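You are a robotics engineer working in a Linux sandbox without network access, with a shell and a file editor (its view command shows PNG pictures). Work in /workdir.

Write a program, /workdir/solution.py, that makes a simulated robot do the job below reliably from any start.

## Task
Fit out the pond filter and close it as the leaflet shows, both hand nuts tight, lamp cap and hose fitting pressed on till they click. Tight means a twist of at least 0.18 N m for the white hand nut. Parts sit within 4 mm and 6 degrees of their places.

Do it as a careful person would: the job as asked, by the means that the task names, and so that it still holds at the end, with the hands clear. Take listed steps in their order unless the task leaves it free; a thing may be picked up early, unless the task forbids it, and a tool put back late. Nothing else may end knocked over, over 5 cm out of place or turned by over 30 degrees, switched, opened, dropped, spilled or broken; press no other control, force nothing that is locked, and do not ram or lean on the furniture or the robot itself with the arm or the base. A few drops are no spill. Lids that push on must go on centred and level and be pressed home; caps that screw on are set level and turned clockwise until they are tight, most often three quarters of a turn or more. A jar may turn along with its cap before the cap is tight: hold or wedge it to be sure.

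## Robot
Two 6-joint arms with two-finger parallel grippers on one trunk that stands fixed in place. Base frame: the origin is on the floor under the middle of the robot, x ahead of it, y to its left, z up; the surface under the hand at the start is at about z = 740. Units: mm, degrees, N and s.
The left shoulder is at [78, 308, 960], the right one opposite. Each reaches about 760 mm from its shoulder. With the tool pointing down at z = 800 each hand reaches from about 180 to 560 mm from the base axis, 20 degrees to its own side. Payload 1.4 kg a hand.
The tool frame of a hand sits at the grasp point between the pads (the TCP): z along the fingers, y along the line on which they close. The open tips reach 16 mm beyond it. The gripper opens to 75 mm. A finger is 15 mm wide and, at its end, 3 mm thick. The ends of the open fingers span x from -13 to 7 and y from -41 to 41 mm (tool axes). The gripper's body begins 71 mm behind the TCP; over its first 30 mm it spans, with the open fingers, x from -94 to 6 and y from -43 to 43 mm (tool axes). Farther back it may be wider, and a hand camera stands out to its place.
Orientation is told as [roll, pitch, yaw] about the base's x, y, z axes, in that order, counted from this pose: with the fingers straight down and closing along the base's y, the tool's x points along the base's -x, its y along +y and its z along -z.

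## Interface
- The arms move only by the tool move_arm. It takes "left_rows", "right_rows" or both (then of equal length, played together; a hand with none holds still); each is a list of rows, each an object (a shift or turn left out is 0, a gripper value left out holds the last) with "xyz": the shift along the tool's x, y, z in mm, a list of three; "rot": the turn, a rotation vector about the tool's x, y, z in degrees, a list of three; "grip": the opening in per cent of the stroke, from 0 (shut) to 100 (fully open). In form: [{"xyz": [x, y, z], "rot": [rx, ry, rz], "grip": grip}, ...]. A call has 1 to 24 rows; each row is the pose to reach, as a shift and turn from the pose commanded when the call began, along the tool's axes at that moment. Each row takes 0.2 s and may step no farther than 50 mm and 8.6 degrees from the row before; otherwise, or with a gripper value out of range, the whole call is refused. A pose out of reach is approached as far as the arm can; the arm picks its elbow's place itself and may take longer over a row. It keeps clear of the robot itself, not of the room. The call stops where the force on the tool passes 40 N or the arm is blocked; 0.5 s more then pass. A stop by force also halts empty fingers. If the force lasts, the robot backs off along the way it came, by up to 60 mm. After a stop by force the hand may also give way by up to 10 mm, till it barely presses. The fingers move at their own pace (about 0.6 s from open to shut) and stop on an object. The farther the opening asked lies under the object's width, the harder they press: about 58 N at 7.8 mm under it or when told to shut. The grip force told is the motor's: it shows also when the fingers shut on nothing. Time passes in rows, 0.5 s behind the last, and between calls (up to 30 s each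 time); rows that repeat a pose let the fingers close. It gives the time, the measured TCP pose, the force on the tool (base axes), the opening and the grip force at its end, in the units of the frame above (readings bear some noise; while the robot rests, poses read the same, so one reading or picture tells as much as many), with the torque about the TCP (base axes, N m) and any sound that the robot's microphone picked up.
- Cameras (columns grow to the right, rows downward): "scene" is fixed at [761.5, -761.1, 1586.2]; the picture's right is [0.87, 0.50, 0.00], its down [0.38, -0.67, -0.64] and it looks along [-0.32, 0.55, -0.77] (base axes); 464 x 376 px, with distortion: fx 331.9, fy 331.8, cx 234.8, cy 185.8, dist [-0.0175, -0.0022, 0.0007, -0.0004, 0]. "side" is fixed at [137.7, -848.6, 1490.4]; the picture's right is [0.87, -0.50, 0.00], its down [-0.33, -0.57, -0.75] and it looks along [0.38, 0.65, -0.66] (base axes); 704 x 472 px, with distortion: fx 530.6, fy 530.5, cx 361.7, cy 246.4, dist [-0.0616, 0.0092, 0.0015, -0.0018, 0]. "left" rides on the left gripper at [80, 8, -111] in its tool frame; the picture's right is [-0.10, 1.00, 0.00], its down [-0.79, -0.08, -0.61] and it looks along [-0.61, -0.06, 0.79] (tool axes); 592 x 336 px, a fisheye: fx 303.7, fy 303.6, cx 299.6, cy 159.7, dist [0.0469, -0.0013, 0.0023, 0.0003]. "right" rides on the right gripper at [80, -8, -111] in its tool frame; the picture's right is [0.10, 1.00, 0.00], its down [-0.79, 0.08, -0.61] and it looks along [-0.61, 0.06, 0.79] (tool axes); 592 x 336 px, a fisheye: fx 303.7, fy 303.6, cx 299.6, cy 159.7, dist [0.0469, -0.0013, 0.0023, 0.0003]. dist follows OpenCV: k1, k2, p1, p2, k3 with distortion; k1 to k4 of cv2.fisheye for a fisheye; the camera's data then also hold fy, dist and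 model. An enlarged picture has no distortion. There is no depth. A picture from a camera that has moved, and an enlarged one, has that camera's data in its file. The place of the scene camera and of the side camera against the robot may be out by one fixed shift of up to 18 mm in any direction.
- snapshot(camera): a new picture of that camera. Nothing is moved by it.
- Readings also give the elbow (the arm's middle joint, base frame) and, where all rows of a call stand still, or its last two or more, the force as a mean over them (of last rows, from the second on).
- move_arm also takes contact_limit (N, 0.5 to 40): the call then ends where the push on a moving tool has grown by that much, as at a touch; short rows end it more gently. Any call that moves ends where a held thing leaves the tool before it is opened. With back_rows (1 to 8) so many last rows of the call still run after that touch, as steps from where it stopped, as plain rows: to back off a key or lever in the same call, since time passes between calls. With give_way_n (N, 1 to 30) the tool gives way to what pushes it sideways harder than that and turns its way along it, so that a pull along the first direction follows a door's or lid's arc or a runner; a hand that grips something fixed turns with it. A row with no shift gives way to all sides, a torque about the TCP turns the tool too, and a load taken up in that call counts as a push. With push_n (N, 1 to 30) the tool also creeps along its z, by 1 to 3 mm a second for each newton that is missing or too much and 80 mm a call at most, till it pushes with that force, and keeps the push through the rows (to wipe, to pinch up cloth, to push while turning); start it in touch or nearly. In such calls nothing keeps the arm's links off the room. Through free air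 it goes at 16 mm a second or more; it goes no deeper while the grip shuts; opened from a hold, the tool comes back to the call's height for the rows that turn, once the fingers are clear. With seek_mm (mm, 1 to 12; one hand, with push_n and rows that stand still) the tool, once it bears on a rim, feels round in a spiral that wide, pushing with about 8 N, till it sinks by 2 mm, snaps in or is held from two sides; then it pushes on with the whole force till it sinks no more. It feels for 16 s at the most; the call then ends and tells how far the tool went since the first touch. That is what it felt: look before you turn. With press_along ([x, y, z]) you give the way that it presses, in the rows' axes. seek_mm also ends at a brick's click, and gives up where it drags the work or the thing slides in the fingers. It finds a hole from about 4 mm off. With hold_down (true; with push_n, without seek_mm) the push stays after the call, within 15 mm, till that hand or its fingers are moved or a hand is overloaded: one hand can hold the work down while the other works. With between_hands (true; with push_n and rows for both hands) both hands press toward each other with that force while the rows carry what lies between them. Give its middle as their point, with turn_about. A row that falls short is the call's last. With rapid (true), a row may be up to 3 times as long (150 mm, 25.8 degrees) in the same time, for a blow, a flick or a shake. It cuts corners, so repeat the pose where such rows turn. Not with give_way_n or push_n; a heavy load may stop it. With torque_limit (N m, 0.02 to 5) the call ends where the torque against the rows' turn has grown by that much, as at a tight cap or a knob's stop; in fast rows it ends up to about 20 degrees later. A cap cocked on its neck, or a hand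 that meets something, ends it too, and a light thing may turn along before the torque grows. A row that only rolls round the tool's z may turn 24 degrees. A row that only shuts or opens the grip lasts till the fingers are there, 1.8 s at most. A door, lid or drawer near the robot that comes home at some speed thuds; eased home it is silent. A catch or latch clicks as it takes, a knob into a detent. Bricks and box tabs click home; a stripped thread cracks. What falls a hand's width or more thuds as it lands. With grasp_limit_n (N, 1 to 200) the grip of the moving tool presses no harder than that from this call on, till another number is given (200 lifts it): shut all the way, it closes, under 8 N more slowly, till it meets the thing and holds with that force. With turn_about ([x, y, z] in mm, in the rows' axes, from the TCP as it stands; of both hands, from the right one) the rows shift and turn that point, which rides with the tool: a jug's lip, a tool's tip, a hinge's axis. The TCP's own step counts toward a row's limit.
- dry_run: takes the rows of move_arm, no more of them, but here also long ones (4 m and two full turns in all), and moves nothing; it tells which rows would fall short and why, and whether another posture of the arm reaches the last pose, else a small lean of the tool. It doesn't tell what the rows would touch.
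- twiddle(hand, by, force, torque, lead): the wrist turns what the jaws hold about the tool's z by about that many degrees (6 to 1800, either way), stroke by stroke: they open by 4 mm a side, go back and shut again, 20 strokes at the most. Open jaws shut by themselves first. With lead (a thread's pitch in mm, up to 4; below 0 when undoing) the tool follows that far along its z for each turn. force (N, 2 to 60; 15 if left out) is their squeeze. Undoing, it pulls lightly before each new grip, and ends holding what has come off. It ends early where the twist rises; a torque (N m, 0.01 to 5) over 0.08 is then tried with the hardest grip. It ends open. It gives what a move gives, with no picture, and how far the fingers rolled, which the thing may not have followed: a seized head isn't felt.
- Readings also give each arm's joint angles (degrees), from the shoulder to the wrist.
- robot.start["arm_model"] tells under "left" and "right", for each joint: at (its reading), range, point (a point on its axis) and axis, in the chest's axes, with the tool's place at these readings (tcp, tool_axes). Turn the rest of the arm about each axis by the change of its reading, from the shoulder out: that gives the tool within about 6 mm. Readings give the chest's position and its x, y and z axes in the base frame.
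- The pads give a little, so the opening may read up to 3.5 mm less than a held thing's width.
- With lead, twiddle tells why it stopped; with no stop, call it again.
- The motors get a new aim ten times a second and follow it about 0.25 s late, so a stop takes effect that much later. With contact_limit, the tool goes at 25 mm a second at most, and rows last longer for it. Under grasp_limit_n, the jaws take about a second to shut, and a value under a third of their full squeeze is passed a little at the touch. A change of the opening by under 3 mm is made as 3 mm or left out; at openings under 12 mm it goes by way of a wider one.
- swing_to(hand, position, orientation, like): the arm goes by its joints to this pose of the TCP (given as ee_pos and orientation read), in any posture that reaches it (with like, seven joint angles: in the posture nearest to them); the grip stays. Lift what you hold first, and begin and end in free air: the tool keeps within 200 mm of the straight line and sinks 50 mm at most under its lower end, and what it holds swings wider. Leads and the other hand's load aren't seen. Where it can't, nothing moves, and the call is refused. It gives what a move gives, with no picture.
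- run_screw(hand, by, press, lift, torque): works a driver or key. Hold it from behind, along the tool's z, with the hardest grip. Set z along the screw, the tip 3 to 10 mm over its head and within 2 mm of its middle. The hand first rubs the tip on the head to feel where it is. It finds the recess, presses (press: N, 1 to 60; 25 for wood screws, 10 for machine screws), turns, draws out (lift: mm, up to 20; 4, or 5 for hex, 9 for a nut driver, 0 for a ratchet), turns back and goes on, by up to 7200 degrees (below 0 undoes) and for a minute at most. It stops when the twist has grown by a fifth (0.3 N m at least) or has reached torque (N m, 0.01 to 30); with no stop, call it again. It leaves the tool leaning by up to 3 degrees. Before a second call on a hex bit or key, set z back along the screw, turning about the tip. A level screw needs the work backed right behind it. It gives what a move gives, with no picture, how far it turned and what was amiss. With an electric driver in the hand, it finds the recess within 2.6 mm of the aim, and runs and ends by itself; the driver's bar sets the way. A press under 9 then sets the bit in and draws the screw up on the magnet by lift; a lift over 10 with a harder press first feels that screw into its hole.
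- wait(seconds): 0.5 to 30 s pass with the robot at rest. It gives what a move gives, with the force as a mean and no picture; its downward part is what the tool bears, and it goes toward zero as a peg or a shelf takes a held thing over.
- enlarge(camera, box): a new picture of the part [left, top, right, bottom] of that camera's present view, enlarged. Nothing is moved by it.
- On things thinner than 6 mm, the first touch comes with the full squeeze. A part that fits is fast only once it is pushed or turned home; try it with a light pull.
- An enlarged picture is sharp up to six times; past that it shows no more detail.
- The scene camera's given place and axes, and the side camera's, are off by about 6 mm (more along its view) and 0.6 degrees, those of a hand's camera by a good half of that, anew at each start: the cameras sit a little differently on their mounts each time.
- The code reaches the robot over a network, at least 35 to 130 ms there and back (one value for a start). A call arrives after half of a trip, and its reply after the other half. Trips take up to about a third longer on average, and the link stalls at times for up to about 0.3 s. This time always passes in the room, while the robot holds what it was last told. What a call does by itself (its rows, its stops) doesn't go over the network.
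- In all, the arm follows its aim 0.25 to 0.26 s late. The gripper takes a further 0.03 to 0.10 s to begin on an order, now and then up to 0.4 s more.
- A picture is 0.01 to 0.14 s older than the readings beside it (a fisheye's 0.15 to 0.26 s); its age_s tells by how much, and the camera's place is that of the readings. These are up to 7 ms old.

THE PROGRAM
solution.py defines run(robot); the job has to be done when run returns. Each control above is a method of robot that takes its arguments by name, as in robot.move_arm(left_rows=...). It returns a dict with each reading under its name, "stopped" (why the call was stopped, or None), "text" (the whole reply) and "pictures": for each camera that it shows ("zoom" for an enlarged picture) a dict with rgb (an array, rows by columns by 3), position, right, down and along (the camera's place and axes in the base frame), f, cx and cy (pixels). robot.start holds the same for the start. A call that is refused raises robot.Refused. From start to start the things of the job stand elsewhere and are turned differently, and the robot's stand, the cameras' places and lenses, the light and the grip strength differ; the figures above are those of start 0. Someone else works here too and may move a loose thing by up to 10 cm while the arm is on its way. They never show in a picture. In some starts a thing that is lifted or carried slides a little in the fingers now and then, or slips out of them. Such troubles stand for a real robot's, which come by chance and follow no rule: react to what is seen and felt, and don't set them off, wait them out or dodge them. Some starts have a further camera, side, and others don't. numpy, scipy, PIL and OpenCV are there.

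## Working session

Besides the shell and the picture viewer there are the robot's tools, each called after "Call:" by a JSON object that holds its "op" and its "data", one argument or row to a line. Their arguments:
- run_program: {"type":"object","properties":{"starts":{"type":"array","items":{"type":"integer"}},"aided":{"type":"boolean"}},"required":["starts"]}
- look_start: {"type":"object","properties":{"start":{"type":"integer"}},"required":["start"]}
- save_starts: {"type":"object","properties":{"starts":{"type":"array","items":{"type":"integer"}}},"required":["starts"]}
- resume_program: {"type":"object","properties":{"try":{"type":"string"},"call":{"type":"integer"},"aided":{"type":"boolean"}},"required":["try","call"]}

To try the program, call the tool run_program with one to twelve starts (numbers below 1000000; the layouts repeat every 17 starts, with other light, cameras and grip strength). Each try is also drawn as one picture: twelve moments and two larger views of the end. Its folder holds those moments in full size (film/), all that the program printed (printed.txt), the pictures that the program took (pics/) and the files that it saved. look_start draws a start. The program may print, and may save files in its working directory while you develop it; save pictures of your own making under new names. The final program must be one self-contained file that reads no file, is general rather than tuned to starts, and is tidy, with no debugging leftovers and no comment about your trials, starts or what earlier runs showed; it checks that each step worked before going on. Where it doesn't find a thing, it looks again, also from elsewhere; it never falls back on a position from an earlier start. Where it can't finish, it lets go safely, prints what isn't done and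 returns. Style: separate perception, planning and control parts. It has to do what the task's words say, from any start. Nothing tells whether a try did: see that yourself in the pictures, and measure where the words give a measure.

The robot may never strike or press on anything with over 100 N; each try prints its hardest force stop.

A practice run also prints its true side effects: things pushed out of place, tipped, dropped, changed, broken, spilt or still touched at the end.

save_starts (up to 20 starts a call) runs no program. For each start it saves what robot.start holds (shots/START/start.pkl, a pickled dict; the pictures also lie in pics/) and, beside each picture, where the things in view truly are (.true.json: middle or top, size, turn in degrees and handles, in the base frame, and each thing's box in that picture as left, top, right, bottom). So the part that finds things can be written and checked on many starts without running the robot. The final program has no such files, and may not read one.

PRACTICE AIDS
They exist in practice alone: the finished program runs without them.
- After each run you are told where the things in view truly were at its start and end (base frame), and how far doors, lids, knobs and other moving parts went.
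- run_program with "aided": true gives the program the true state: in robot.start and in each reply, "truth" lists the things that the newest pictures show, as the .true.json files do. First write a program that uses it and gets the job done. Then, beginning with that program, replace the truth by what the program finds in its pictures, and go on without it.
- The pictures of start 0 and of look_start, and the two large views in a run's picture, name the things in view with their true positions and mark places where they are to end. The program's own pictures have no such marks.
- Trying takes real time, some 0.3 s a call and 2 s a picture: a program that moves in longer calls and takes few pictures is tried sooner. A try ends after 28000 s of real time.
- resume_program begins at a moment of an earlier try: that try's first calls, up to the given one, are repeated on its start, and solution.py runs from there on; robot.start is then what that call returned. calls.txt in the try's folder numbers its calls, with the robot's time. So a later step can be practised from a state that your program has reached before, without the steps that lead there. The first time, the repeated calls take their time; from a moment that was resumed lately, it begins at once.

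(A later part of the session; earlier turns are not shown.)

```bash
cd /workdir; ls; wc -l src/*; cat tools/build.sh
```

```text
__pycache__
backups
dev.json
exp
pics
runs
shots
solution.py
src
start0
tools
view
   102 src/a_head.py
    95 src/a_kinematics.py
   156 src/b_solids.py
    63 src/c_robot.py
   164 src/c_things.py
   296 src/d_vision.py
   146 src/e_filter.py
   172 src/f_map.py
   246 src/g_search.py
   369 src/h_plan.py
    32 src/h_tasks.py
   225 src/i_arm.py
    79 src/j_rig.py
   268 src/k_handling.py
    76 src/k_screwing.py
   160 src/l_job.py
  2649 total
#!/bin/bash
cd /workdir; cat src/*.py "$@" > solution.py; python3 -m py_compile solution.py
```

```bash
cd /workdir; cat src/i_arm.py src/j_rig.py
```

```text
# ======================================================================================
# Control: one arm
# ======================================================================================

HOVER = 6.0
STIFFNESS = np.array([80, 80, 80, 10, 10, 10]) * 1000.0


class Trouble(Exception):
    """A step has not worked."""


class Moved(Trouble):
    """A thing is not where the map has it."""

    def __init__(self, thing):
        super().__init__(f"the {thing.name} is not where it was")
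        self.thing = thing


class Unseen(Trouble):
    """A thing does not sit in the fingers as the map has it."""

    def __init__(self, thing):
        super().__init__(f"the {thing.name} can't be seen in the hand")


class Drag:
    """Learns how far each joint trails its command: backward, forward, with gravity's load, and with a payload."""

    def __init__(self, chain):
        self.chain = chain
        self.values = np.r_[np.r_[-0.5, -0.25, -0.8, -1.15, -1.15, -0.9, 0.5, -0.2, 0.5, 1.1, 1.15, 0.9] * DEG,
                            np.r_[0, 1.2, 0.5, 1.1, 1.1, 0] * DEG, 0]
        self.covariance = np.diag(np.r_[[0.2 * DEG] * 12, [0.15 * DEG] * 3, [0.5 * DEG] * 3, 0] ** 2)

    def terms(self, angles, ways):
        load = abs(self.chain.levers(angles, HAND_WEIGHT_AT)) / 300
        return np.c_[np.diag(1 - ways) / 2, np.diag(1 + ways) / 2, np.diag(ways * load),
                     self.chain.levers(angles, PAD_MIDDLE) / STIFFNESS]

    def lead(self, angles, ways=np.zeros(6)):
        return self.terms(angles, ways) @ self.values

    def bear(self, weight):
        self.values[-1], self.covariance[-1], self.covariance[:, -1] = weight, 0, 0
        self.covariance[-1, -1] = (0.4 * weight) ** 2

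    def learn(self, angles, ways, misses):
        self.covariance[:12, :12] += np.diag(np.r_[ways < 0, ways > 0] * (0.06 * DEG) ** 2)
        terms = self.terms(angles, ways)[ways != 0]
        gain = np.linalg.solve(terms @ self.covariance @ terms.T + np.eye(len(terms)) * (0.2 * DEG) ** 2,
                               terms @ self.covariance).T
        self.values += gain @ np.clip(misses[ways != 0], -0.7 * DEG, 0.7 * DEG)
        self.covariance -= gain @ terms @ self.covariance


class Arm:
    """Drives an arm joint by joint, with commands that lead by as much as friction holds back."""

    DEAD_BAND = 0.035 * DEG
    SCATTER = np.array([1.3, 1.1, 1.9, 0.9, 0.5, 0.2])

    def __init__(self, robot, world, limb):
        self.robot, self.world, self.limb, self.chain, self.name = robot, world, limb, limb.chain, limb.name
        self.drag = Drag(limb.chain)
        self.command, self.command_is_exact = limb.angles, False
        self.reply, self.clicked = None, False

    def wake(self):
        """Makes the commanded pose a known one, if it isn't. The hand must touch nothing."""
        if self.command_is_exact:
            return
        tool = self.chain.tool(self.limb.angles)
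        angles = Rotation.from_matrix(tool[:3, :3] @ FINGERS_DOWN).as_euler("xyz", degrees=True)
        with contextlib.suppress(self.robot.Refused):
            reply = self.robot.swing_to(hand=self.name, position=tool[:3, 3].tolist(), orientation=angles.tolist(),
                                        like=self.limb.readings)
            self.command, self.command_is_exact = self.limb.angles, True
            self.take(reply)
        note("wake", self.command_is_exact, (self.limb.angles - self.command) / DEG)

    def take(self, reply):
        self.reply = reply
        self.clicked |= any(sound in reply["text"] for sound in ("snap", "click"))
        for limb in self.world.limbs.values():
            limb.read(reply)
        if reply["stopped"]:
            self.command, self.command_is_exact = self.limb.angles, False
            raise Trouble(reply["stopped"])

    def load(self):
        """Force and torque on the tool, about the TCP and along the base's axes, in N and N mm."""
        force = self.reply.get(self.name + "_mean force", self.reply[self.name + "_wrist_force"])
        return np.r_[force, np.multiply(self.reply[self.name + "_wrist_torque"], 1000)]

    def slopes(self, point=np.zeros(3)):
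        """How each joint's turn moves a point of the tool, along the base's axes."""
        turn = np.kron(np.eye(2), self.limb.frame[:3, :3])
        return turn @ adjoint(pose(-point)) @ self.chain.jacobian(self.limb.true_angles())

    def yielding(self, load, point=np.zeros(3)):
        """How far the joints give way to a load on a point of the tool."""
        return self.slopes(point).T @ load / STIFFNESS

    def row_count(self, start, end, length, angle):
        step = step_between(self.chain.tool(start), self.chain.tool(end))
        return max(np.linalg.norm(step[:3]) / length, np.linalg.norm(step[3:]) / angle, abs(end - start).max() / angle)

    def send(self, commands, grip=None, **options):
        """Plays the postures as rows."""
        postures = []
        for start, end in zip([self.command] + commands, commands):
            postures += list(np.linspace(start, end, int(self.row_count(start, end, 45, 8 * DEG)) + 2)[1:])
        for first in range(0, len(postures), 24):
            origin, rows = self.chain.tool(self.command), []
            for self.command in postures[first:first + 24]:
                step = step_between(origin, self.chain.tool(self.command))
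                rows.append({"xyz": step[:3].tolist(), "rot": (step[3:] / DEG).tolist()})
                if grip is not None:
                    rows[-1]["grip"] = float(np.clip(grip / STROKE * 100, 0, 100))
            self.take(self.robot.move_arm(**{self.name + "_rows": rows}, **options))

    def follow(self, path, speed=1.0, grip=None, free=True, **options):
        """Moves through true postures and comes to rest. Free moves teach it the joints' friction."""
        offset = self.limb.angles - self.limb.readings_for(self.limb.true_angles())
        points = np.array([self.limb.angles] + [self.limb.readings_for(angles) + offset for angles in path])
        marks = np.cumsum([0] + [self.row_count(a, b, 36 * speed, 6.5 * DEG * speed) + 1e-6
                                 for a, b in zip(points, points[1:])])
        shares = np.linspace(0, 1, int(1.25 * marks[-1]) + 2)[1:]
        shares = shares - 0.25 * np.sin(2 * np.pi * shares) / (2 * np.pi) + 0.3 * shares ** 3 * (1 - shares)
        rows = np.column_stack([np.interp(shares * marks[-1], marks, column) for column in points.T])
        ways, turned_at, commands = np.zeros(6), points[0].copy(), []
        for row in rows:
            moving = abs(row - turned_at) > self.DEAD_BAND
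            ways[moving], turned_at[moving] = np.sign(row - turned_at)[moving], row[moving]
            commands.append(row + self.drag.lead(row, ways))
        if len(rows) > 3:
            self.limb.move_to(rows[-4])
        self.send(commands + [commands[-1]] * 3 + [rows[-1] + self.drag.lead(rows[-1])], grip, **options)
        if free:
            self.drag.learn(rows[-1], ways, rows[-1] - self.limb.angles)

    def slide(self, tool, speed=0.5, free=True, slack=4.0):
        """Moves straight to a true tool pose, or to within the slack of it."""
        start = self.limb.frame
        step = step_between(start, tool)
        count = int(max(np.linalg.norm(step[:3]) / 12, np.linalg.norm(step[3:]) / (4 * DEG))) + 1
        path = self.chain.solve(np.array([blend(start, tool, (k + 1) / count) for k in range(count)]))
        path = self.limb.within_limits(path)
        if np.linalg.norm((self.chain.tool(path[-1]) - tool)[:3, 3]) > slack:
            raise Trouble("the arm does not reach that far")
        self.follow(path, speed, free=free)

    def rise(self, height):
        self.slide(shifted(self.limb.frame, height * Z), 0.45, free=False, slack=height)

    def settle(self, goal, point, tolerances, axes=np.eye(3), hover=0.0, tries=8):
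        """Turns the fewest and steadiest joints until a point of the tool is near enough to where the goal has it.

        With hover, it aims at that height on the arc along which the shoulder alone brings the point to the goal.
        Gives what is still missing, in tolerances.
        """
        subsets = sorted(map(np.array, itertools.product((False, True), repeat=6)), key=self.SCATTER.__matmul__)[1:]
        for left in range(tries, -1, -1):
            slopes, here = self.slopes(point), self.limb.frame @ pose(point)
            miss = np.kron(np.eye(2), here[:3, :3]) @ step_between(here, goal @ pose(point))
            shear = np.eye(6)
            if hover:
                arc = slopes[:, 1] / slopes[2, 1]
                shear[:2, 2], miss = -arc[:2], miss + hover * arc
            weights = np.kron(np.eye(2), axes.T) @ shear / np.asarray(tolerances)[:, None]
            note("settle", (weights @ miss).round(1))
            if abs(weights @ miss).max() < 1 or not left:
                return abs(weights @ miss).max()
            for joints in subsets:
                rows = weights @ slopes * joints
                change = np.linalg.solve(rows.T @ rows + np.eye(6) * 40, rows.T @ weights @ miss)
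                if abs(weights @ (miss - slopes @ change)).max() < 0.75:
                    break
            self.follow([self.limb.within_limits(self.limb.true_angles() + change)], 0.4)

    def drop(self, depth, point):
        """Lowers a point of the tool by the shoulder alone, which leaves the other joints where friction holds them."""
        self.follow([self.limb.true_angles() - np.eye(6)[1] * depth / self.slopes(point)[2, 1]], 0.15, free=False)

    def press(self, force, point, for_click=False):
        """Presses straight down with a point of the tool, harder step by step, and eases off again."""
        for share in np.linspace(0, 1, int(force / (4 if for_click else 9)) + 2)[1:]:
            if for_click and (self.clicked or self.load()[2] > 34):
                break
            give = self.yielding(np.r_[-Z * force * share, 0, 0, 0], point)
            command = self.limb.angles + give + self.drag.lead(self.limb.angles, np.clip(give / DEG, -1, 1))
            self.send(list(np.linspace(self.command, command, 4)[1:]) + [command] * 2)
            note("press", force * share, self.load().round(1), self.limb.frame[:3, 3])
        self.relax()
        self.limb.shake()

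    def twist(self, axis, wanted, most):
        """Turns clockwise about a vertical axis, in small steps. Tells whether the twist has reached what is wanted."""
        start, readings = self.limb.frame, self.limb.angles - self.limb.true_angles()
        rates = np.linalg.solve(self.slopes(apply(inverse(start), axis)), np.r_[0, 0, 0, -Z])
        lead = self.drag.lead(self.limb.angles, np.clip(25 * rates, -1, 1))
        for angle in np.arange(1.5 * DEG, most, 1.5 * DEG):
            command = self.chain.solve(upright(axis, -angle) @ pose(-axis) @ start) + readings + lead
            self.send([(self.command + command) / 2] + [command] * 3)
            load = self.load()
            felt = load[5] + np.cross(self.limb.frame[:3, 3] - axis, load[:3])[2]
            note("twist", angle / DEG, (yaw_of(start) - yaw_of(self.limb.frame)) / DEG, felt)
            if felt > wanted:
                break
        self.relax()
        return felt > wanted

    def relax(self):
        self.send(list(np.linspace(self.command, self.limb.angles + self.drag.lead(self.limb.angles), 3)[1:]))

    def open(self, opening):
        self.drag.bear(0)
        self.send([self.limb.angles + self.drag.lead(self.limb.angles)], opening)

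    def shut(self, squeeze):
        self.send([self.command], 0, grasp_limit_n=squeeze)


# ======================================================================================
# Control: both arms and their cameras
# ======================================================================================

# Place, heading and tilt of the left hand; the right hand takes their mirror images.
PARK = (270, 380, 1050, -10, 15)
SURVEY = (PARK, (300, 150, 1030, -70, 5), (430, 80, 1030, -45, 20), (420, 210, 1050, -15, 20), (490, 340, 1040, 0, 28))
SECOND_SURVEY = ((250, 460, 1020, 25, 5), (250, 250, 990, -40, 0), (380, 30, 1015, -65, 22), (520, 160, 1040, -20, 33),
                 (440, 420, 1040, 25, 20))
WIDE_BOX = [80, 0, 520, 190]


class Rig:
    """Moves the arms through free air and takes the pictures."""

    def __init__(self, robot, world):
        self.robot, self.world = robot, world
        self.arms = {limb: Arm(robot, world, limb) for limb in world.limbs.values()}
        self.lenses = {limb: robot.start["pictures"][name] for name, limb in world.limbs.items()}

    @staticmethod
    def posture(limb, x, y, z, yaw, tilt):
        side = np.sign(limb.chain.base[1])
        return limb.chain.solve(tool_pose((x, side * y, z), side * yaw * DEG, tilt * DEG))

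    def shoot(self, limb, points=None):
        box = WIDE_BOX if points is None else fisheye_box(self.lenses[limb], limb.frame @ limb.mount.value, points)
        return self.world.picture(limb, self.robot.enlarge(camera=limb.name, box=box)["pictures"]["zoom"])

    def move(self, limb, posture, opening=None):
        """Takes an arm to a posture. False if there is no free way."""
        space, arm = Space(self.world, limb, opening), self.arms[limb]
        for clearance, speed in ((26, 1.0), (15, 0.6), (7, 0.35)):
            path = space.path(posture, clearance)
            if path is not None:
                arm.wake()
                arm.follow(path, speed, opening)
                return True
        return False

    def park(self, limb):
        posture = self.posture(limb, *PARK)
        return abs(limb.true_angles() - posture).max() < 5 * DEG or self.move(limb, posture)

    def go(self, limb, postures, opening=None):
        """Takes an arm to the first of the postures. The other arm makes way for all of them."""
        space = Space(self.world, limb, opening)
        space.bodies = []
        if space.clearance(np.array(postures)).min() < 28 or not self.move(limb, postures[0], opening):
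            if not (self.park(self.world.other(limb)) and self.move(limb, postures[0], opening)):
                raise Trouble("there is no free way")

    def view(self, limb, points, **wishes):
        """Brings a hand's camera to where it sees the points."""
        postures = viewpoint(self.world, limb, points, **wishes)
        return any(abs(posture - limb.true_angles()).max() < 1e-6 or self.move(limb, posture) for posture in postures)

    def look_round(self, middle, count):
        """Pictures of the surroundings of a place, from several sides."""
        points = middle + np.array([(x, y, z) for x in both(110) for y in both(110) for z in (0, 70)])
        pictures, sights = [], []
        limbs = sorted(self.arms, key=lambda limb: np.linalg.norm(limb.chain.base - middle))
        for limb in (limbs[0], limbs[0], limbs[1], limbs[0], limbs[1])[:count]:
            if self.view(limb, points, unlike=sights, distance=320):
                pictures.append(self.shoot(limb, points))
                sights.append(middle - pictures[-1].frame[:3, 3])
        return pictures

    def survey(self, stations=SURVEY):
        pictures = []
        for limb in self.arms:
            for station in stations:
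                if self.move(limb, self.posture(limb, *station)):
                    pictures.append(self.shoot(limb))
                    self.world.observe_fingers(pictures[-1])
            self.park(limb)
        return pictures
```

```bash
cd /workdir; cat src/k_handling.py src/k_screwing.py
```

```text
# ======================================================================================
# Control: taking and placing
# ======================================================================================


class Transfer:
    """One hand takes one thing and leaves it at a station."""

    def __init__(self, rig, thing, leg):
        self.rig, self.world, self.thing, self.limb = rig, rig.world, thing, leg.limb
        self.arm, self.width, self.station = rig.arms[leg.limb], leg.grasp.width, leg.destination
        self.gap, self.swivel, self.opening = leg.style.gap, leg.style.swivel, opening_for(self.width, leg.style) + 1
        self.grip = inverse(thing.frame) @ swivelled(leg.tool, -self.swivel)
        self.twin, self.watcher = None, None

    def posture(self, tool):
        return self.limb.chain.solve(tool)

    def approach(self, lift, later=()):
        """Brings the open fingers round the thing. The other arm makes way for that and for the later postures."""
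        thing, limb, arm = self.thing, self.limb, self.arm

        def tool(height):
            return shifted(swivelled(thing.frame @ self.grip, self.swivel), height * Z)

        self.rig.go(limb, [self.posture(tool(lift)), self.posture(tool(0)), *later], self.opening)
        self.find_again(wide=True)
        top = apply(thing.frame, thing.shape.corners)[:, 2].max() - apply(tool(0), FINGERTIP)[2]
        arm.slide(tool(min(lift, top + 9)))
        self.find_again()
        arm.settle(tool(min(lift, top + 9)), PAD_MIDDLE, np.r_[2, 2, 4, [2 * DEG] * 3])
        arm.slide(tool(1), 0.3)
        self.find_again()
        self.centre_on(tool(0))

    def centre_on(self, tool, yaw_play=2 * DEG):
        if self.arm.settle(tool, PAD_MIDDLE, np.r_[1.3, 1.3, 1.5, 2 * DEG, 2 * DEG, yaw_play]) > 2.5:
            raise Trouble(f"the fingers don't get to the {self.thing.name}")

    def close(self, squeeze):
        self.arm.shut(squeeze)
        note("shut", self.limb.opening, self.width)
        if not -min(5.5, self.width / 2) < self.limb.opening - self.width < 3 + SWIVEL_ROOM * abs(self.swivel):
            raise Trouble(f"the fingers missed the {self.thing.name}")

    def take(self, lift):
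        self.approach(lift)
        self.close(self.thing.part.squeeze)
        self.world.clamp(self.thing, self.limb, self.grip)
        self.thing.width = max(self.width, round(self.limb.opening))
        self.arm.drag.bear(self.thing.part.weight)
        self.arm.rise(lift)
        if self.swivel and not self.find_in_hand():
            raise Unseen(self.thing)

    def find_in_hand(self):
        """Looks for a held thing that may have turned or slid far in the fingers."""
        thing, pads = self.thing, self.limb.frame @ pose(PAD_MIDDLE)
        steps = [np.r_[0, 0, 0, axis * size * DEG] for axis in (X, Y, Z, pads[2, :3]) for size in (-42, -28, -14, 14, 28, 42)]
        steps += [np.r_[axis * size, 0, 0, 0] for axis in (X, Z) for size in (-14, -7, 7, 14)]
        guesses = [thing.frame] + [nudged(pads, step) @ inverse(pads) @ thing.frame for step in steps]
        picture = self.rig.shoot(self.limb, around(thing, 15))
        return self.world.relocate(picture, thing, guesses, in_fingers(thing, (3, 1, 3), 6))

    def back_out(self, source):
        """Takes the hand up into free air after a setback, with the thing if it still has it."""
        thing, limb = self.thing, self.limb
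        if thing.holder is limb:
            self.arm.shut(thing.part.squeeze)
            if limb.opening < 0.42 * thing.width:
                nearest = min((source, self.station), key=lambda s: np.linalg.norm((s.frame - thing.frame)[:2, 3]))
                frame = pose(np.r_[thing.frame[:2, 3], nearest.frame[2, 3]], thing.frame[:3, :3])
                self.world.put(thing, frame, spread(10, 10))
        if thing.holder is not limb and limb.opening < self.opening - 3:
            self.arm.open(self.opening)
        heights = np.arange(0, 131, 10.0)
        postures = self.posture(np.array([shifted(limb.frame, height * Z) for height in heights]))
        gaps = Space(self.world, limb, alone=True).clearance(limb.within_limits(postures))
        if gaps[0] < 12:
            self.arm.rise(heights[np.minimum(gaps, 16).argmax()])

    def find_again(self, wide=False):
        thing = self.thing
        if wide:
            picture = self.rig.shoot(self.limb)
            self.world.observe_fingers(picture)
            self.world.observe(picture, self.world.things["tank"])
        heading, fresh = thing.part.has_heading(thing.frame), self.world.picture_count - thing.seen_at < 6
        found = self.world.track(self.rig.shoot(self.limb, around(thing, 8)), thing, resting(thing.frame, 0.5, 0.3 * heading),
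                                 resting(thing.frame, 6, 6 * heading), least=0.42 if fresh else 0.48)
        if found is False or not (found or fresh):
            raise Moved(thing)

    def goal(self, height):
        """The tool's pose that has the thing so high over the station."""
        return shifted(self.station.frame @ self.twin, height * Z) @ inverse(self.thing.unknown.value)

    @property
    def height(self):
        return self.thing.frame[2, 3] - self.station.frame[2, 3]

    @property
    def foot(self):
        return self.thing.unknown.value[:3, 3]

    def bring(self):
        thing, limb, station = self.thing, self.limb, self.station
        for style in (Style(0.2, self.gap, 0), Style(0.2, LEAST_GAP, 0)):
            access = Access(self.world, limb, thing, station, [grasp_on(thing)], style)
            access.check()
            if np.isfinite(access.costs[0]):
                break
        else:
            raise Trouble(f"the {thing.name} can't be put down as it is held")
        self.twin, self.opening = thing.part.twins[access.all_costs[0].argmin()], opening_for(thing.width, style) + 1
        postures = [self.posture(self.goal(height)) for height in (station.lift, station.lift / 2, 0)]
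        self.rig.go(limb, postures)
        if station.holder:
            other = self.world.other(limb)
            points = np.vstack([apply(thing.frame, thing.shape.corners[::7]), self.rim_points()])
            keep_off = [body for posture in postures for body in limb.bodies(posture)]
            sight = thing.frame[:3, 3] - (limb.frame @ limb.mount.value)[:3, 3]
            if self.rig.view(other, points, hidden=[thing, station.holder], keep_off=keep_off, unlike=[sight]):
                self.watcher = other

    def rim_points(self):
        tank = self.world.things["tank"].frame
        middle = np.clip(apply(inverse(tank), self.station.frame[:3, 3])[0], -85, 85)
        return apply(tank, [(middle + x, y, LID_TOP) for x in both(75) for y in both(75)])

    def shoot(self, limb):
        points = around(self.thing, 8)
        return self.rig.shoot(limb, np.vstack([points, self.rim_points()]) if self.station.holder else points)

    def measure_holder(self, picture, stirred):
        """Tells whether the tank, or the lid on it, is where the map has it. None if too little shows."""
        tank, lid = self.world.things["tank"], self.world.things["lid"]
        return verdict([self.world.track(picture, thing, resting(thing.frame, 0.25, 0.08, 0) * stirred,
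                                         resting(thing.frame, 5, 3), 0.55)
                        for thing in ((tank, lid) if lid.holder is tank else (tank,))])

    def inspect(self, slipped=False):
        """Measures the held thing against what it goes into, with both cameras. Tells whether it was seen."""
        thing, seen, holder_seen = self.thing, [], []
        for limb in filter(None, (self.limb, self.watcher)):
            picture = self.shoot(limb)
            if self.station.holder:
                holder_seen.append(self.measure_holder(picture, not seen))
            usual = in_fingers(thing, (0.3, 0.1, 0.3), (0.1, 0.4, 0.1)) * (not seen)
            unusual = in_fingers(thing, (4, 0.3, 4), (1, 7, 1)) if slipped else None
            seen.append(self.world.track(picture, thing, usual, unusual))
        note("inspect", self)
        if verdict(holder_seen) is False:
            raise Moved(self.world.things["tank"])
        return any(seen)

    def lower_to(self, height):
        """Goes straight up or down, in steps so short that what blocks the thing is not pressed hard."""
        for level in np.linspace(self.height, height, int(abs(height - self.height) / 26) + 2)[1:]:
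            self.arm.slide(self.goal(level), 0.35, free=False)
            if self.height > level + 9:
                return False
        return True

    def enter(self, height, *play):
        """Gets the thing through a gate, and tries anew if it lands on the edge."""
        turn = min(play) / self.thing.shape.high[:2].max() if self.thing.part.symmetry in (1, 2) else 1.0
        tolerances = np.r_[play, 3, 1.5 * DEG, 1.5 * DEG, turn]
        for attempt in range(8):
            if self.height < height - 3:
                return
            if abs(self.height - height - HOVER) > 4:
                if not self.lower_to(height + HOVER + 1):
                    raise Trouble(f"the {self.thing.name} is caught on the way down")
            if min(play) < 1.4 or attempt:
                self.aim(height, tolerances * (3, 3, 1, 1, 1, 3))
                self.inspect(slipped=attempt > 1)
            self.aim(height, tolerances, 0.5 * max(0, attempt - 1) * rotation(Z * 2.4 * attempt)[0])
            self.arm.drop(self.height - height + 7, self.foot)
            note("dropped", height, self.height)
            if self.height > height - 3 and height < 30 and self.station.push > 8:
                self.arm.press(min(0.6 * self.station.push, 12), self.foot)
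                note("pushed", height, self.height)
            if self.height > height - 3:
                self.arm.drop(self.height - height - HOVER, self.foot)
        raise Trouble(f"the {self.thing.name} does not go in")

    def aim(self, height, tolerances, aside=0.0):
        self.arm.settle(shifted(self.goal(height), aside), self.foot, tolerances, self.station.frame[:3, :3], HOVER)

    def put_down(self):
        station = self.station
        if not self.inspect(slipped=True):
            raise Unseen(self.thing)
        self.arm.clicked = False
        for gate in station.gates:
            self.enter(*gate)
        if not station.gates:
            self.lower_to(HOVER + 1)
            self.aim(0, np.r_[3, 3, 3, [1.5 * DEG] * 2, 4 * DEG])
        self.lower_to(-2 if station.holder else -3.5)
        for force in (max(station.push, 2), 22):
            self.arm.press(force, self.foot, station.clicks)
            note("seated", self.height)
            if station.clicks or not station.gates:
                return
            self.inspect()
            if self.height < 3.2:
                return
        if self.height > 4.5:
            raise Trouble(f"the {self.thing.name} does not go home")

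    def let_go(self):
        thing, world, station = self.thing, self.world, self.station
        self.arm.relax()
        world.hand_over(thing, station.holder, spread(0.5, 0.5) if station.gates else spread(1.5, 2))
        if station.clicks:
            world.put(thing, shifted(station.local, 2.5 * Z * (not self.arm.clicked)), spread(0.7, 0.5), station.holder)
        elif not station.gates:
            world.pin(thing.estimate(), station.frame @ self.twin, resting(thing.frame, 50, 50))
        self.arm.open(self.opening)
        self.arm.rise(station.lift)

    def press_home(self):
        """Presses with the fingertips on a thing that sits in its place, until it clicks."""
        arm, thing = self.arm, self.thing
        top = apply(thing.frame, Z * thing.shape.high[2])
        above = shifted(self.limb.frame, top + 9 * Z - apply(self.limb.frame, FINGERTIP))
        arm.rise(max(0, above[2, 3] - self.limb.frame[2, 3]))
        arm.open(15)
        arm.slide(above, 0.3)
        arm.settle(above, FINGERTIP, np.r_[1.5, 1.5, 3, [3 * DEG] * 3])
        arm.drop(11, FINGERTIP)
        arm.press(42, FINGERTIP, for_click=True)
        arm.rise(30)
        arm.open(self.opening)
        if not arm.clicked:
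            raise Trouble(f"the {thing.name} does not click")
        self.world.put(thing, self.station.local, spread(0.7, 0.5), self.station.holder)

    def check(self):
        """Makes sure that the thing has stayed where it was left."""
        thing, station, seen = self.thing, self.station, []
        if station.clicks and not self.arm.clicked:
            self.press_home()
        for viewer in filter(None, (self.limb, self.watcher)):
            picture = self.shoot(viewer)
            if station.holder:
                self.measure_holder(picture, viewer is self.limb)
            seen.append(self.world.track(picture, thing, spread(0.7, 0.7), spread(3, 4), 0.6))
        note("left", self)
        miss = apply(thing.frame, thing.shape.centre) - apply(station.frame @ self.twin, thing.shape.centre)
        amiss = np.linalg.norm(miss) > 5.5 or angle_between(thing.frame[:3, 2], station.frame[:3, 2]) > 7 * DEG
        if not station.clicks and (verdict(seen) is False or (station.gates and amiss)):
            raise Trouble(f"the {thing.name} has not stayed in its place")


def verdict(findings):
    """True if any picture showed a thing where it should be, None if none could tell."""
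    return max((finding for finding in findings if finding is not None), default=None)


def around(thing, margin):
    """The corners of a box round a thing."""
    low, high = thing.shape.low - margin, thing.shape.high + margin
    return apply(thing.frame, list(itertools.product(*zip(low, high))))


class Screwing(Transfer):
    """One hand turns a nut that sits on its stud, stroke by stroke, until it is tight."""

    PITCH, STIFF, TIGHT = 1.25, 0.35, 450.0

    def __init__(self, rig, thing, leg, reach):
        super().__init__(rig, thing, leg)
        self.reach, self.stance = reach, inverse(self.station.frame) @ leg.tool
        self.grip = inverse(thing.frame) @ self.tool(0)
        self.twin, self.gripped_at = np.eye(4), 0.0

    def tool(self, yaw, sink=0.0):
        """The pose in which the hand holds the nut, turned clockwise by yaw from the middle of its swing."""
        return self.station.frame @ upright((0, 0, self.height - sink), -yaw) @ self.stance

    @property
    def yaw(self):
        return -yaw_of(inverse(self.station.frame) @ self.limb.frame @ inverse(self.stance))

    def swing(self, end, speed, sink=0.0, **options):
        yaws = np.linspace(self.yaw, end, int(abs(end - self.yaw) / (5 * DEG)) + 2)[1:]
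        tools = np.array([self.tool(yaw, sink) for yaw in yaws])
        self.arm.follow(self.limb.within_limits(self.posture(tools)), speed, free=False, **options)

    def grip_at(self, yaw):
        """Opens the fingers, swings to yaw and takes the nut anew."""
        thing = self.thing
        self.arm.open(self.opening)
        self.arm.wake()
        self.swing(yaw, 1.0)
        picture = self.shoot(self.limb)
        self.measure_holder(picture, True)
        if not self.world.track(picture, thing, spread((0.1, 0.1, 0.2), (0.1, 0.1, 3)), spread((0.5, 0.5, 2), (1, 1, 12))):
            self.find_again()
        self.centre_on(self.tool(yaw), 4 * DEG)
        self.close(HARDEST_GRIP)
        self.gripped_at = self.yaw

    def count_turn(self):
        turn = self.yaw - self.gripped_at
        self.thing.unknown.value = self.thing.unknown.value @ upright(-Z * self.PITCH * turn / (2 * np.pi), -turn)
        self.gripped_at += turn
        note("turned", turn / DEG, self.height)

    def stroke(self, end):
        """Turns the nut, and tells whether it became stiff on the way."""
        try:
            self.swing(end, 0.6, 1.5, torque_limit=self.STIFF)
        except Trouble as trouble:
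            if "torque" not in str(trouble):
                raise
            return True
        finally:
            self.count_turn()
        return False

    def run(self):
        self.approach(24, self.posture(np.array([self.tool(share * self.reach) for share in (-1, -0.5, 0.5, 1)])))
        turned = 0.0
        while turned < 10 * 2 * np.pi:
            reach = self.reach if self.height > 4.2 else min(self.reach, 30 * DEG)
            turned += 2 * reach
            self.grip_at(-reach)
            if not self.stroke(reach):
                continue
            self.grip_at(-8 * DEG)
            tight = self.arm.twist(self.station.frame[:3, 3], self.TIGHT, 26 * DEG)
            self.count_turn()
            if tight and self.height < 6:
                self.let_go()
                return self.check()
            if tight:
                self.stroke(-self.reach)
        raise Trouble(f"the {self.thing.name} does not get tight")
```

```bash
cd /workdir; cat src/l_job.py src/h_tasks.py
```

```text
# ======================================================================================
# Control: the job
# ======================================================================================


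class Job:
    def __init__(self, robot):
        self.world = Map(robot.start, job_parts())
        self.rig = Rig(robot, self.world)
        self.things = self.world.things
        self.seats = seats(self.things)
        self.done = []

    def get_bearings(self):
        for name, place in IN_RACK.items():
            thing = self.things[name]
            leeway = spread(0.7, (0.3, 1.5, 0.3)) if thing.part.symmetry else spread((0.7, 0.7, 0.3), (0.7, 0.7, 0))
            self.world.put(thing, pose(place), leeway, self.things["rack"])
        chart(self.world, self.rig.survey())
        with contextlib.suppress(Trouble):
            self.search_for(self.things.values())
        self.search_for([self.things["tank"]])

    def search_for(self, things):
        """Looks over the table from other places for as long as one of the things is not on the map."""
        for look in [lambda: self.rig.survey(SECOND_SURVEY)] + [
                functools.partial(self.rig.look_round, np.array([470, y, TABLE_Z]), 5) for y in (0, 330, -330)]:
            if not all(thing.known for thing in things):
                note("missing", [thing.name for thing in things if not thing.known])
                chart(self.world, look(), thorough=True)
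        for thing in things:
            if not thing.known:
                raise Trouble(f"the {thing.name} can't be found")

    def where(self, thing):
        """The station at which a thing is now."""
        seat = self.seats[thing.name]
        if thing.holder in self.rig.arms:
            return Station(None, thing.frame)
        return Station(thing.holder, thing.unknown.value, seat.lift if thing.holder is seat.holder else 45.0)

    def find_again(self, thing, stations=()):
        middle = np.r_[thing.frame[:2, 3], TABLE_Z]
        for look in (lambda: self.rig.look_round(middle, 2), lambda: self.rig.look_round(middle, 5), self.rig.survey):
            thing.placed = True
            if review(self.world, look(), thing, middle, stations):
                return
        self.search_for([thing])

    def plan(self, thing, setbacks):
        """The next move of a thing toward its seat. If there seems to be none, it is put down and looked at anew."""
        seat = self.seats[thing.name]
        leg = next_leg(self.world, thing, self.where(thing), seat, setbacks)
        if leg is None:
            if thing.holder in self.rig.arms:
                self.set_down(thing)
            self.find_again(thing, [self.where(thing)] if thing.holder else [])
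            leg = next_leg(self.world, thing, self.where(thing), seat, setbacks)
        if leg is None:
            raise Trouble(f"the {thing.name} is out of reach")
        note("leg", thing.route, leg.style)
        return leg

    def recover(self, transfer, source, trouble):
        """Gets the hand free after a setback, and finds out where things are now."""
        thing = transfer.thing
        transfer.back_out(source)
        if isinstance(trouble, Moved) and trouble.thing is not thing:
            self.find_again(trouble.thing)
        if isinstance(trouble, Unseen) and thing.holder is transfer.limb and not transfer.find_in_hand():
            self.set_down(thing)
        if thing.holder is not transfer.limb:
            self.find_again(thing, [station for station in (source, transfer.station) if station.holder])

    def fit(self, name):
        thing, seat = self.things[name], self.seats[name]
        self.search_for([thing])
        source, setbacks = self.where(thing), 0
        for _ in range(16):
            transfer = Transfer(self.rig, thing, self.plan(thing, setbacks))
            try:
                if thing.holder is not transfer.limb:
                    source = self.where(thing)
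                    transfer.take(source.lift)
                transfer.bring()
                transfer.put_down()
                transfer.let_go()
                transfer.check()
                if transfer.station is seat:
                    return
            except Trouble as trouble:
                note("trouble", trouble)
                setbacks += 1
                self.recover(transfer, source, trouble)
        raise Trouble(f"the {name} could not be fitted")

    def tighten(self, name):
        nut, seat = self.things[name], self.seats[name]
        station = Station(seat.holder, shifted(seat.local, (LID_TOP - THREAD_TOP) * Z), 24, seat.gates)
        for _ in range(4):
            leg, reach = screwing_leg(self.world, nut, station)
            if leg is None:
                raise Trouble(f"the {name} is out of reach")
            note("leg", leg.limb.name, reach / DEG, np.arccos(-leg.tool[2, 2]) / DEG)
            screwing = Screwing(self.rig, nut, leg, reach)
            try:
                return screwing.run()
            except Trouble as trouble:
                note("trouble", trouble)
                screwing.back_out(seat)
        raise Trouble(f"the {name} could not be tightened")

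    def set_down(self, thing):
        """Leaves a thing that is still in a hand on the table, turned about as it is now."""
        limb, rests = thing.holder, thing.shape.rests
        for number in sorted(thing.part.rest_numbers, key=lambda k: -rests[k][2, :3] @ thing.frame[2, :3]):
            for station in free_spots(self.world, thing, [number]):
                transfer = Transfer(self.rig, thing, Leg(limb, grasp_on(thing), limb.frame, station))
                with contextlib.suppress(Trouble):
                    transfer.bring()
                    transfer.lower_to(-3)
                    return transfer.let_go()
        self.world.hand_over(thing, None, spread(5, 5))
        self.rig.arms[limb].open(thing.width + 2 * GAP)

    def withdraw(self):
        """Empties the hands and takes them away from the work."""
        for thing in self.things.values():
            if thing.holder in self.rig.arms:
                with contextlib.suppress(Trouble):
                    self.set_down(thing)
        for limb in 2 * list(self.rig.arms):
            with contextlib.suppress(Trouble):
                self.rig.park(limb)

    def work(self):
        if not self.things["tank"].known:
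            self.get_bearings()
        for name in self.seats:
            if name not in self.done:
                note("begin", self, name)
                self.fit(name)
                if "nut" in name:
                    self.tighten(name)
                self.done.append(name)

    def run(self):
        try:
            self.work()
            print("The filter is fitted out and closed.")
        except (Trouble, self.rig.robot.Refused) as trouble:
            print(f"Stopped: {trouble}. Not done: {', '.join(name for name in self.seats if name not in self.done)}.")
        finally:
            self.withdraw()


def run(robot):
    Job(robot).run()


def seats(things):
    """The leaflet's steps in their order: each part with its station."""
    tank, lid = things["tank"], things["lid"]

    def inside(x, y, *gates, push=6.0):
        return Station(tank, pose((x, y, FLOOR)), RIM - FLOOR + 14, gates, push, 2)

    slot, bay = ((100, 2, 0.7), (89, 0.5, 3)), ((100, 2, 1), (89, 0.7, 3))
    pin, socket = ((100, 2.5, 2.5), (28, 0.8, 0.8)), ((100, 3, 2), (12, 0.7, 0.7))
    return {"yellow divider": inside(DIVIDER_XS[0], 0, *slot), "white divider": inside(DIVIDER_XS[1], 0, *slot),
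            **{f"brush {k + 1}": inside(INLET_X, y, *pin, push=10) for k, y in enumerate((ROW_Y, -ROW_Y, 0))},
            **{colour + " pad": inside(x, 0, *bay) for colour, x in zip(("blue", "red", "green"), PAD_XS)},
            "standpipe": inside(OUTLET_X, 0, (100, 3, 3), (13, 0.6, 0.6), push=20),
            "purple cartridge": inside(OUTLET_X, ROW_Y, *socket), "orange cartridge": inside(OUTLET_X, -ROW_Y, *socket),
            "lid": Station(tank, pose(Z * RIM), 34, ((STUD_TOP - RIM, 0.5, 0.5),), 6, 2),
            **{f"nut {k + 1}": Station(tank, pose((x, 0, THREAD_TOP)), 24, ((STUD_TOP - THREAD_TOP, 0.5, 0.5),), 4, 2)
               for k, x in enumerate(both(STUD_X))},
            "lamp": Station(lid, pose((OUTLET_X, 0, -76.6)), 105, ((81.6, 0.5, 0.5), (11, 0.7, 0.7)), 4, 2),
            "hose fitting": Station(lid, pose((INLET_X, 0, 0.2)), 28, ((12, 0.5, 0.5),), 42, 5, True),
            "lamp cap": Station(lid, pose((OUTLET_X, 0, 5)), 38, ((23.4, 1.5, 1.5), (11, 0.5, 0.5)), 16, 5, True)}


def spare_stations(things, name):
    """Raised places where a hand can leave a part to take it anew: across the open tank, or on the closed lid."""
    if name == "lid":
        yaws = np.arange(0, 360, 15) * DEG
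        return [Station(things["tank"], upright(Z * RIM, yaw), 34) for yaw in yaws if abs(np.sin(yaw)) > 0.7]
    if name == "hose fitting":
        return [Station(things["lid"], pose((x, y, 5)), 35, care=0.7) for x in (-118, -62, 52, 118) for y in both(35)]
    return []
```

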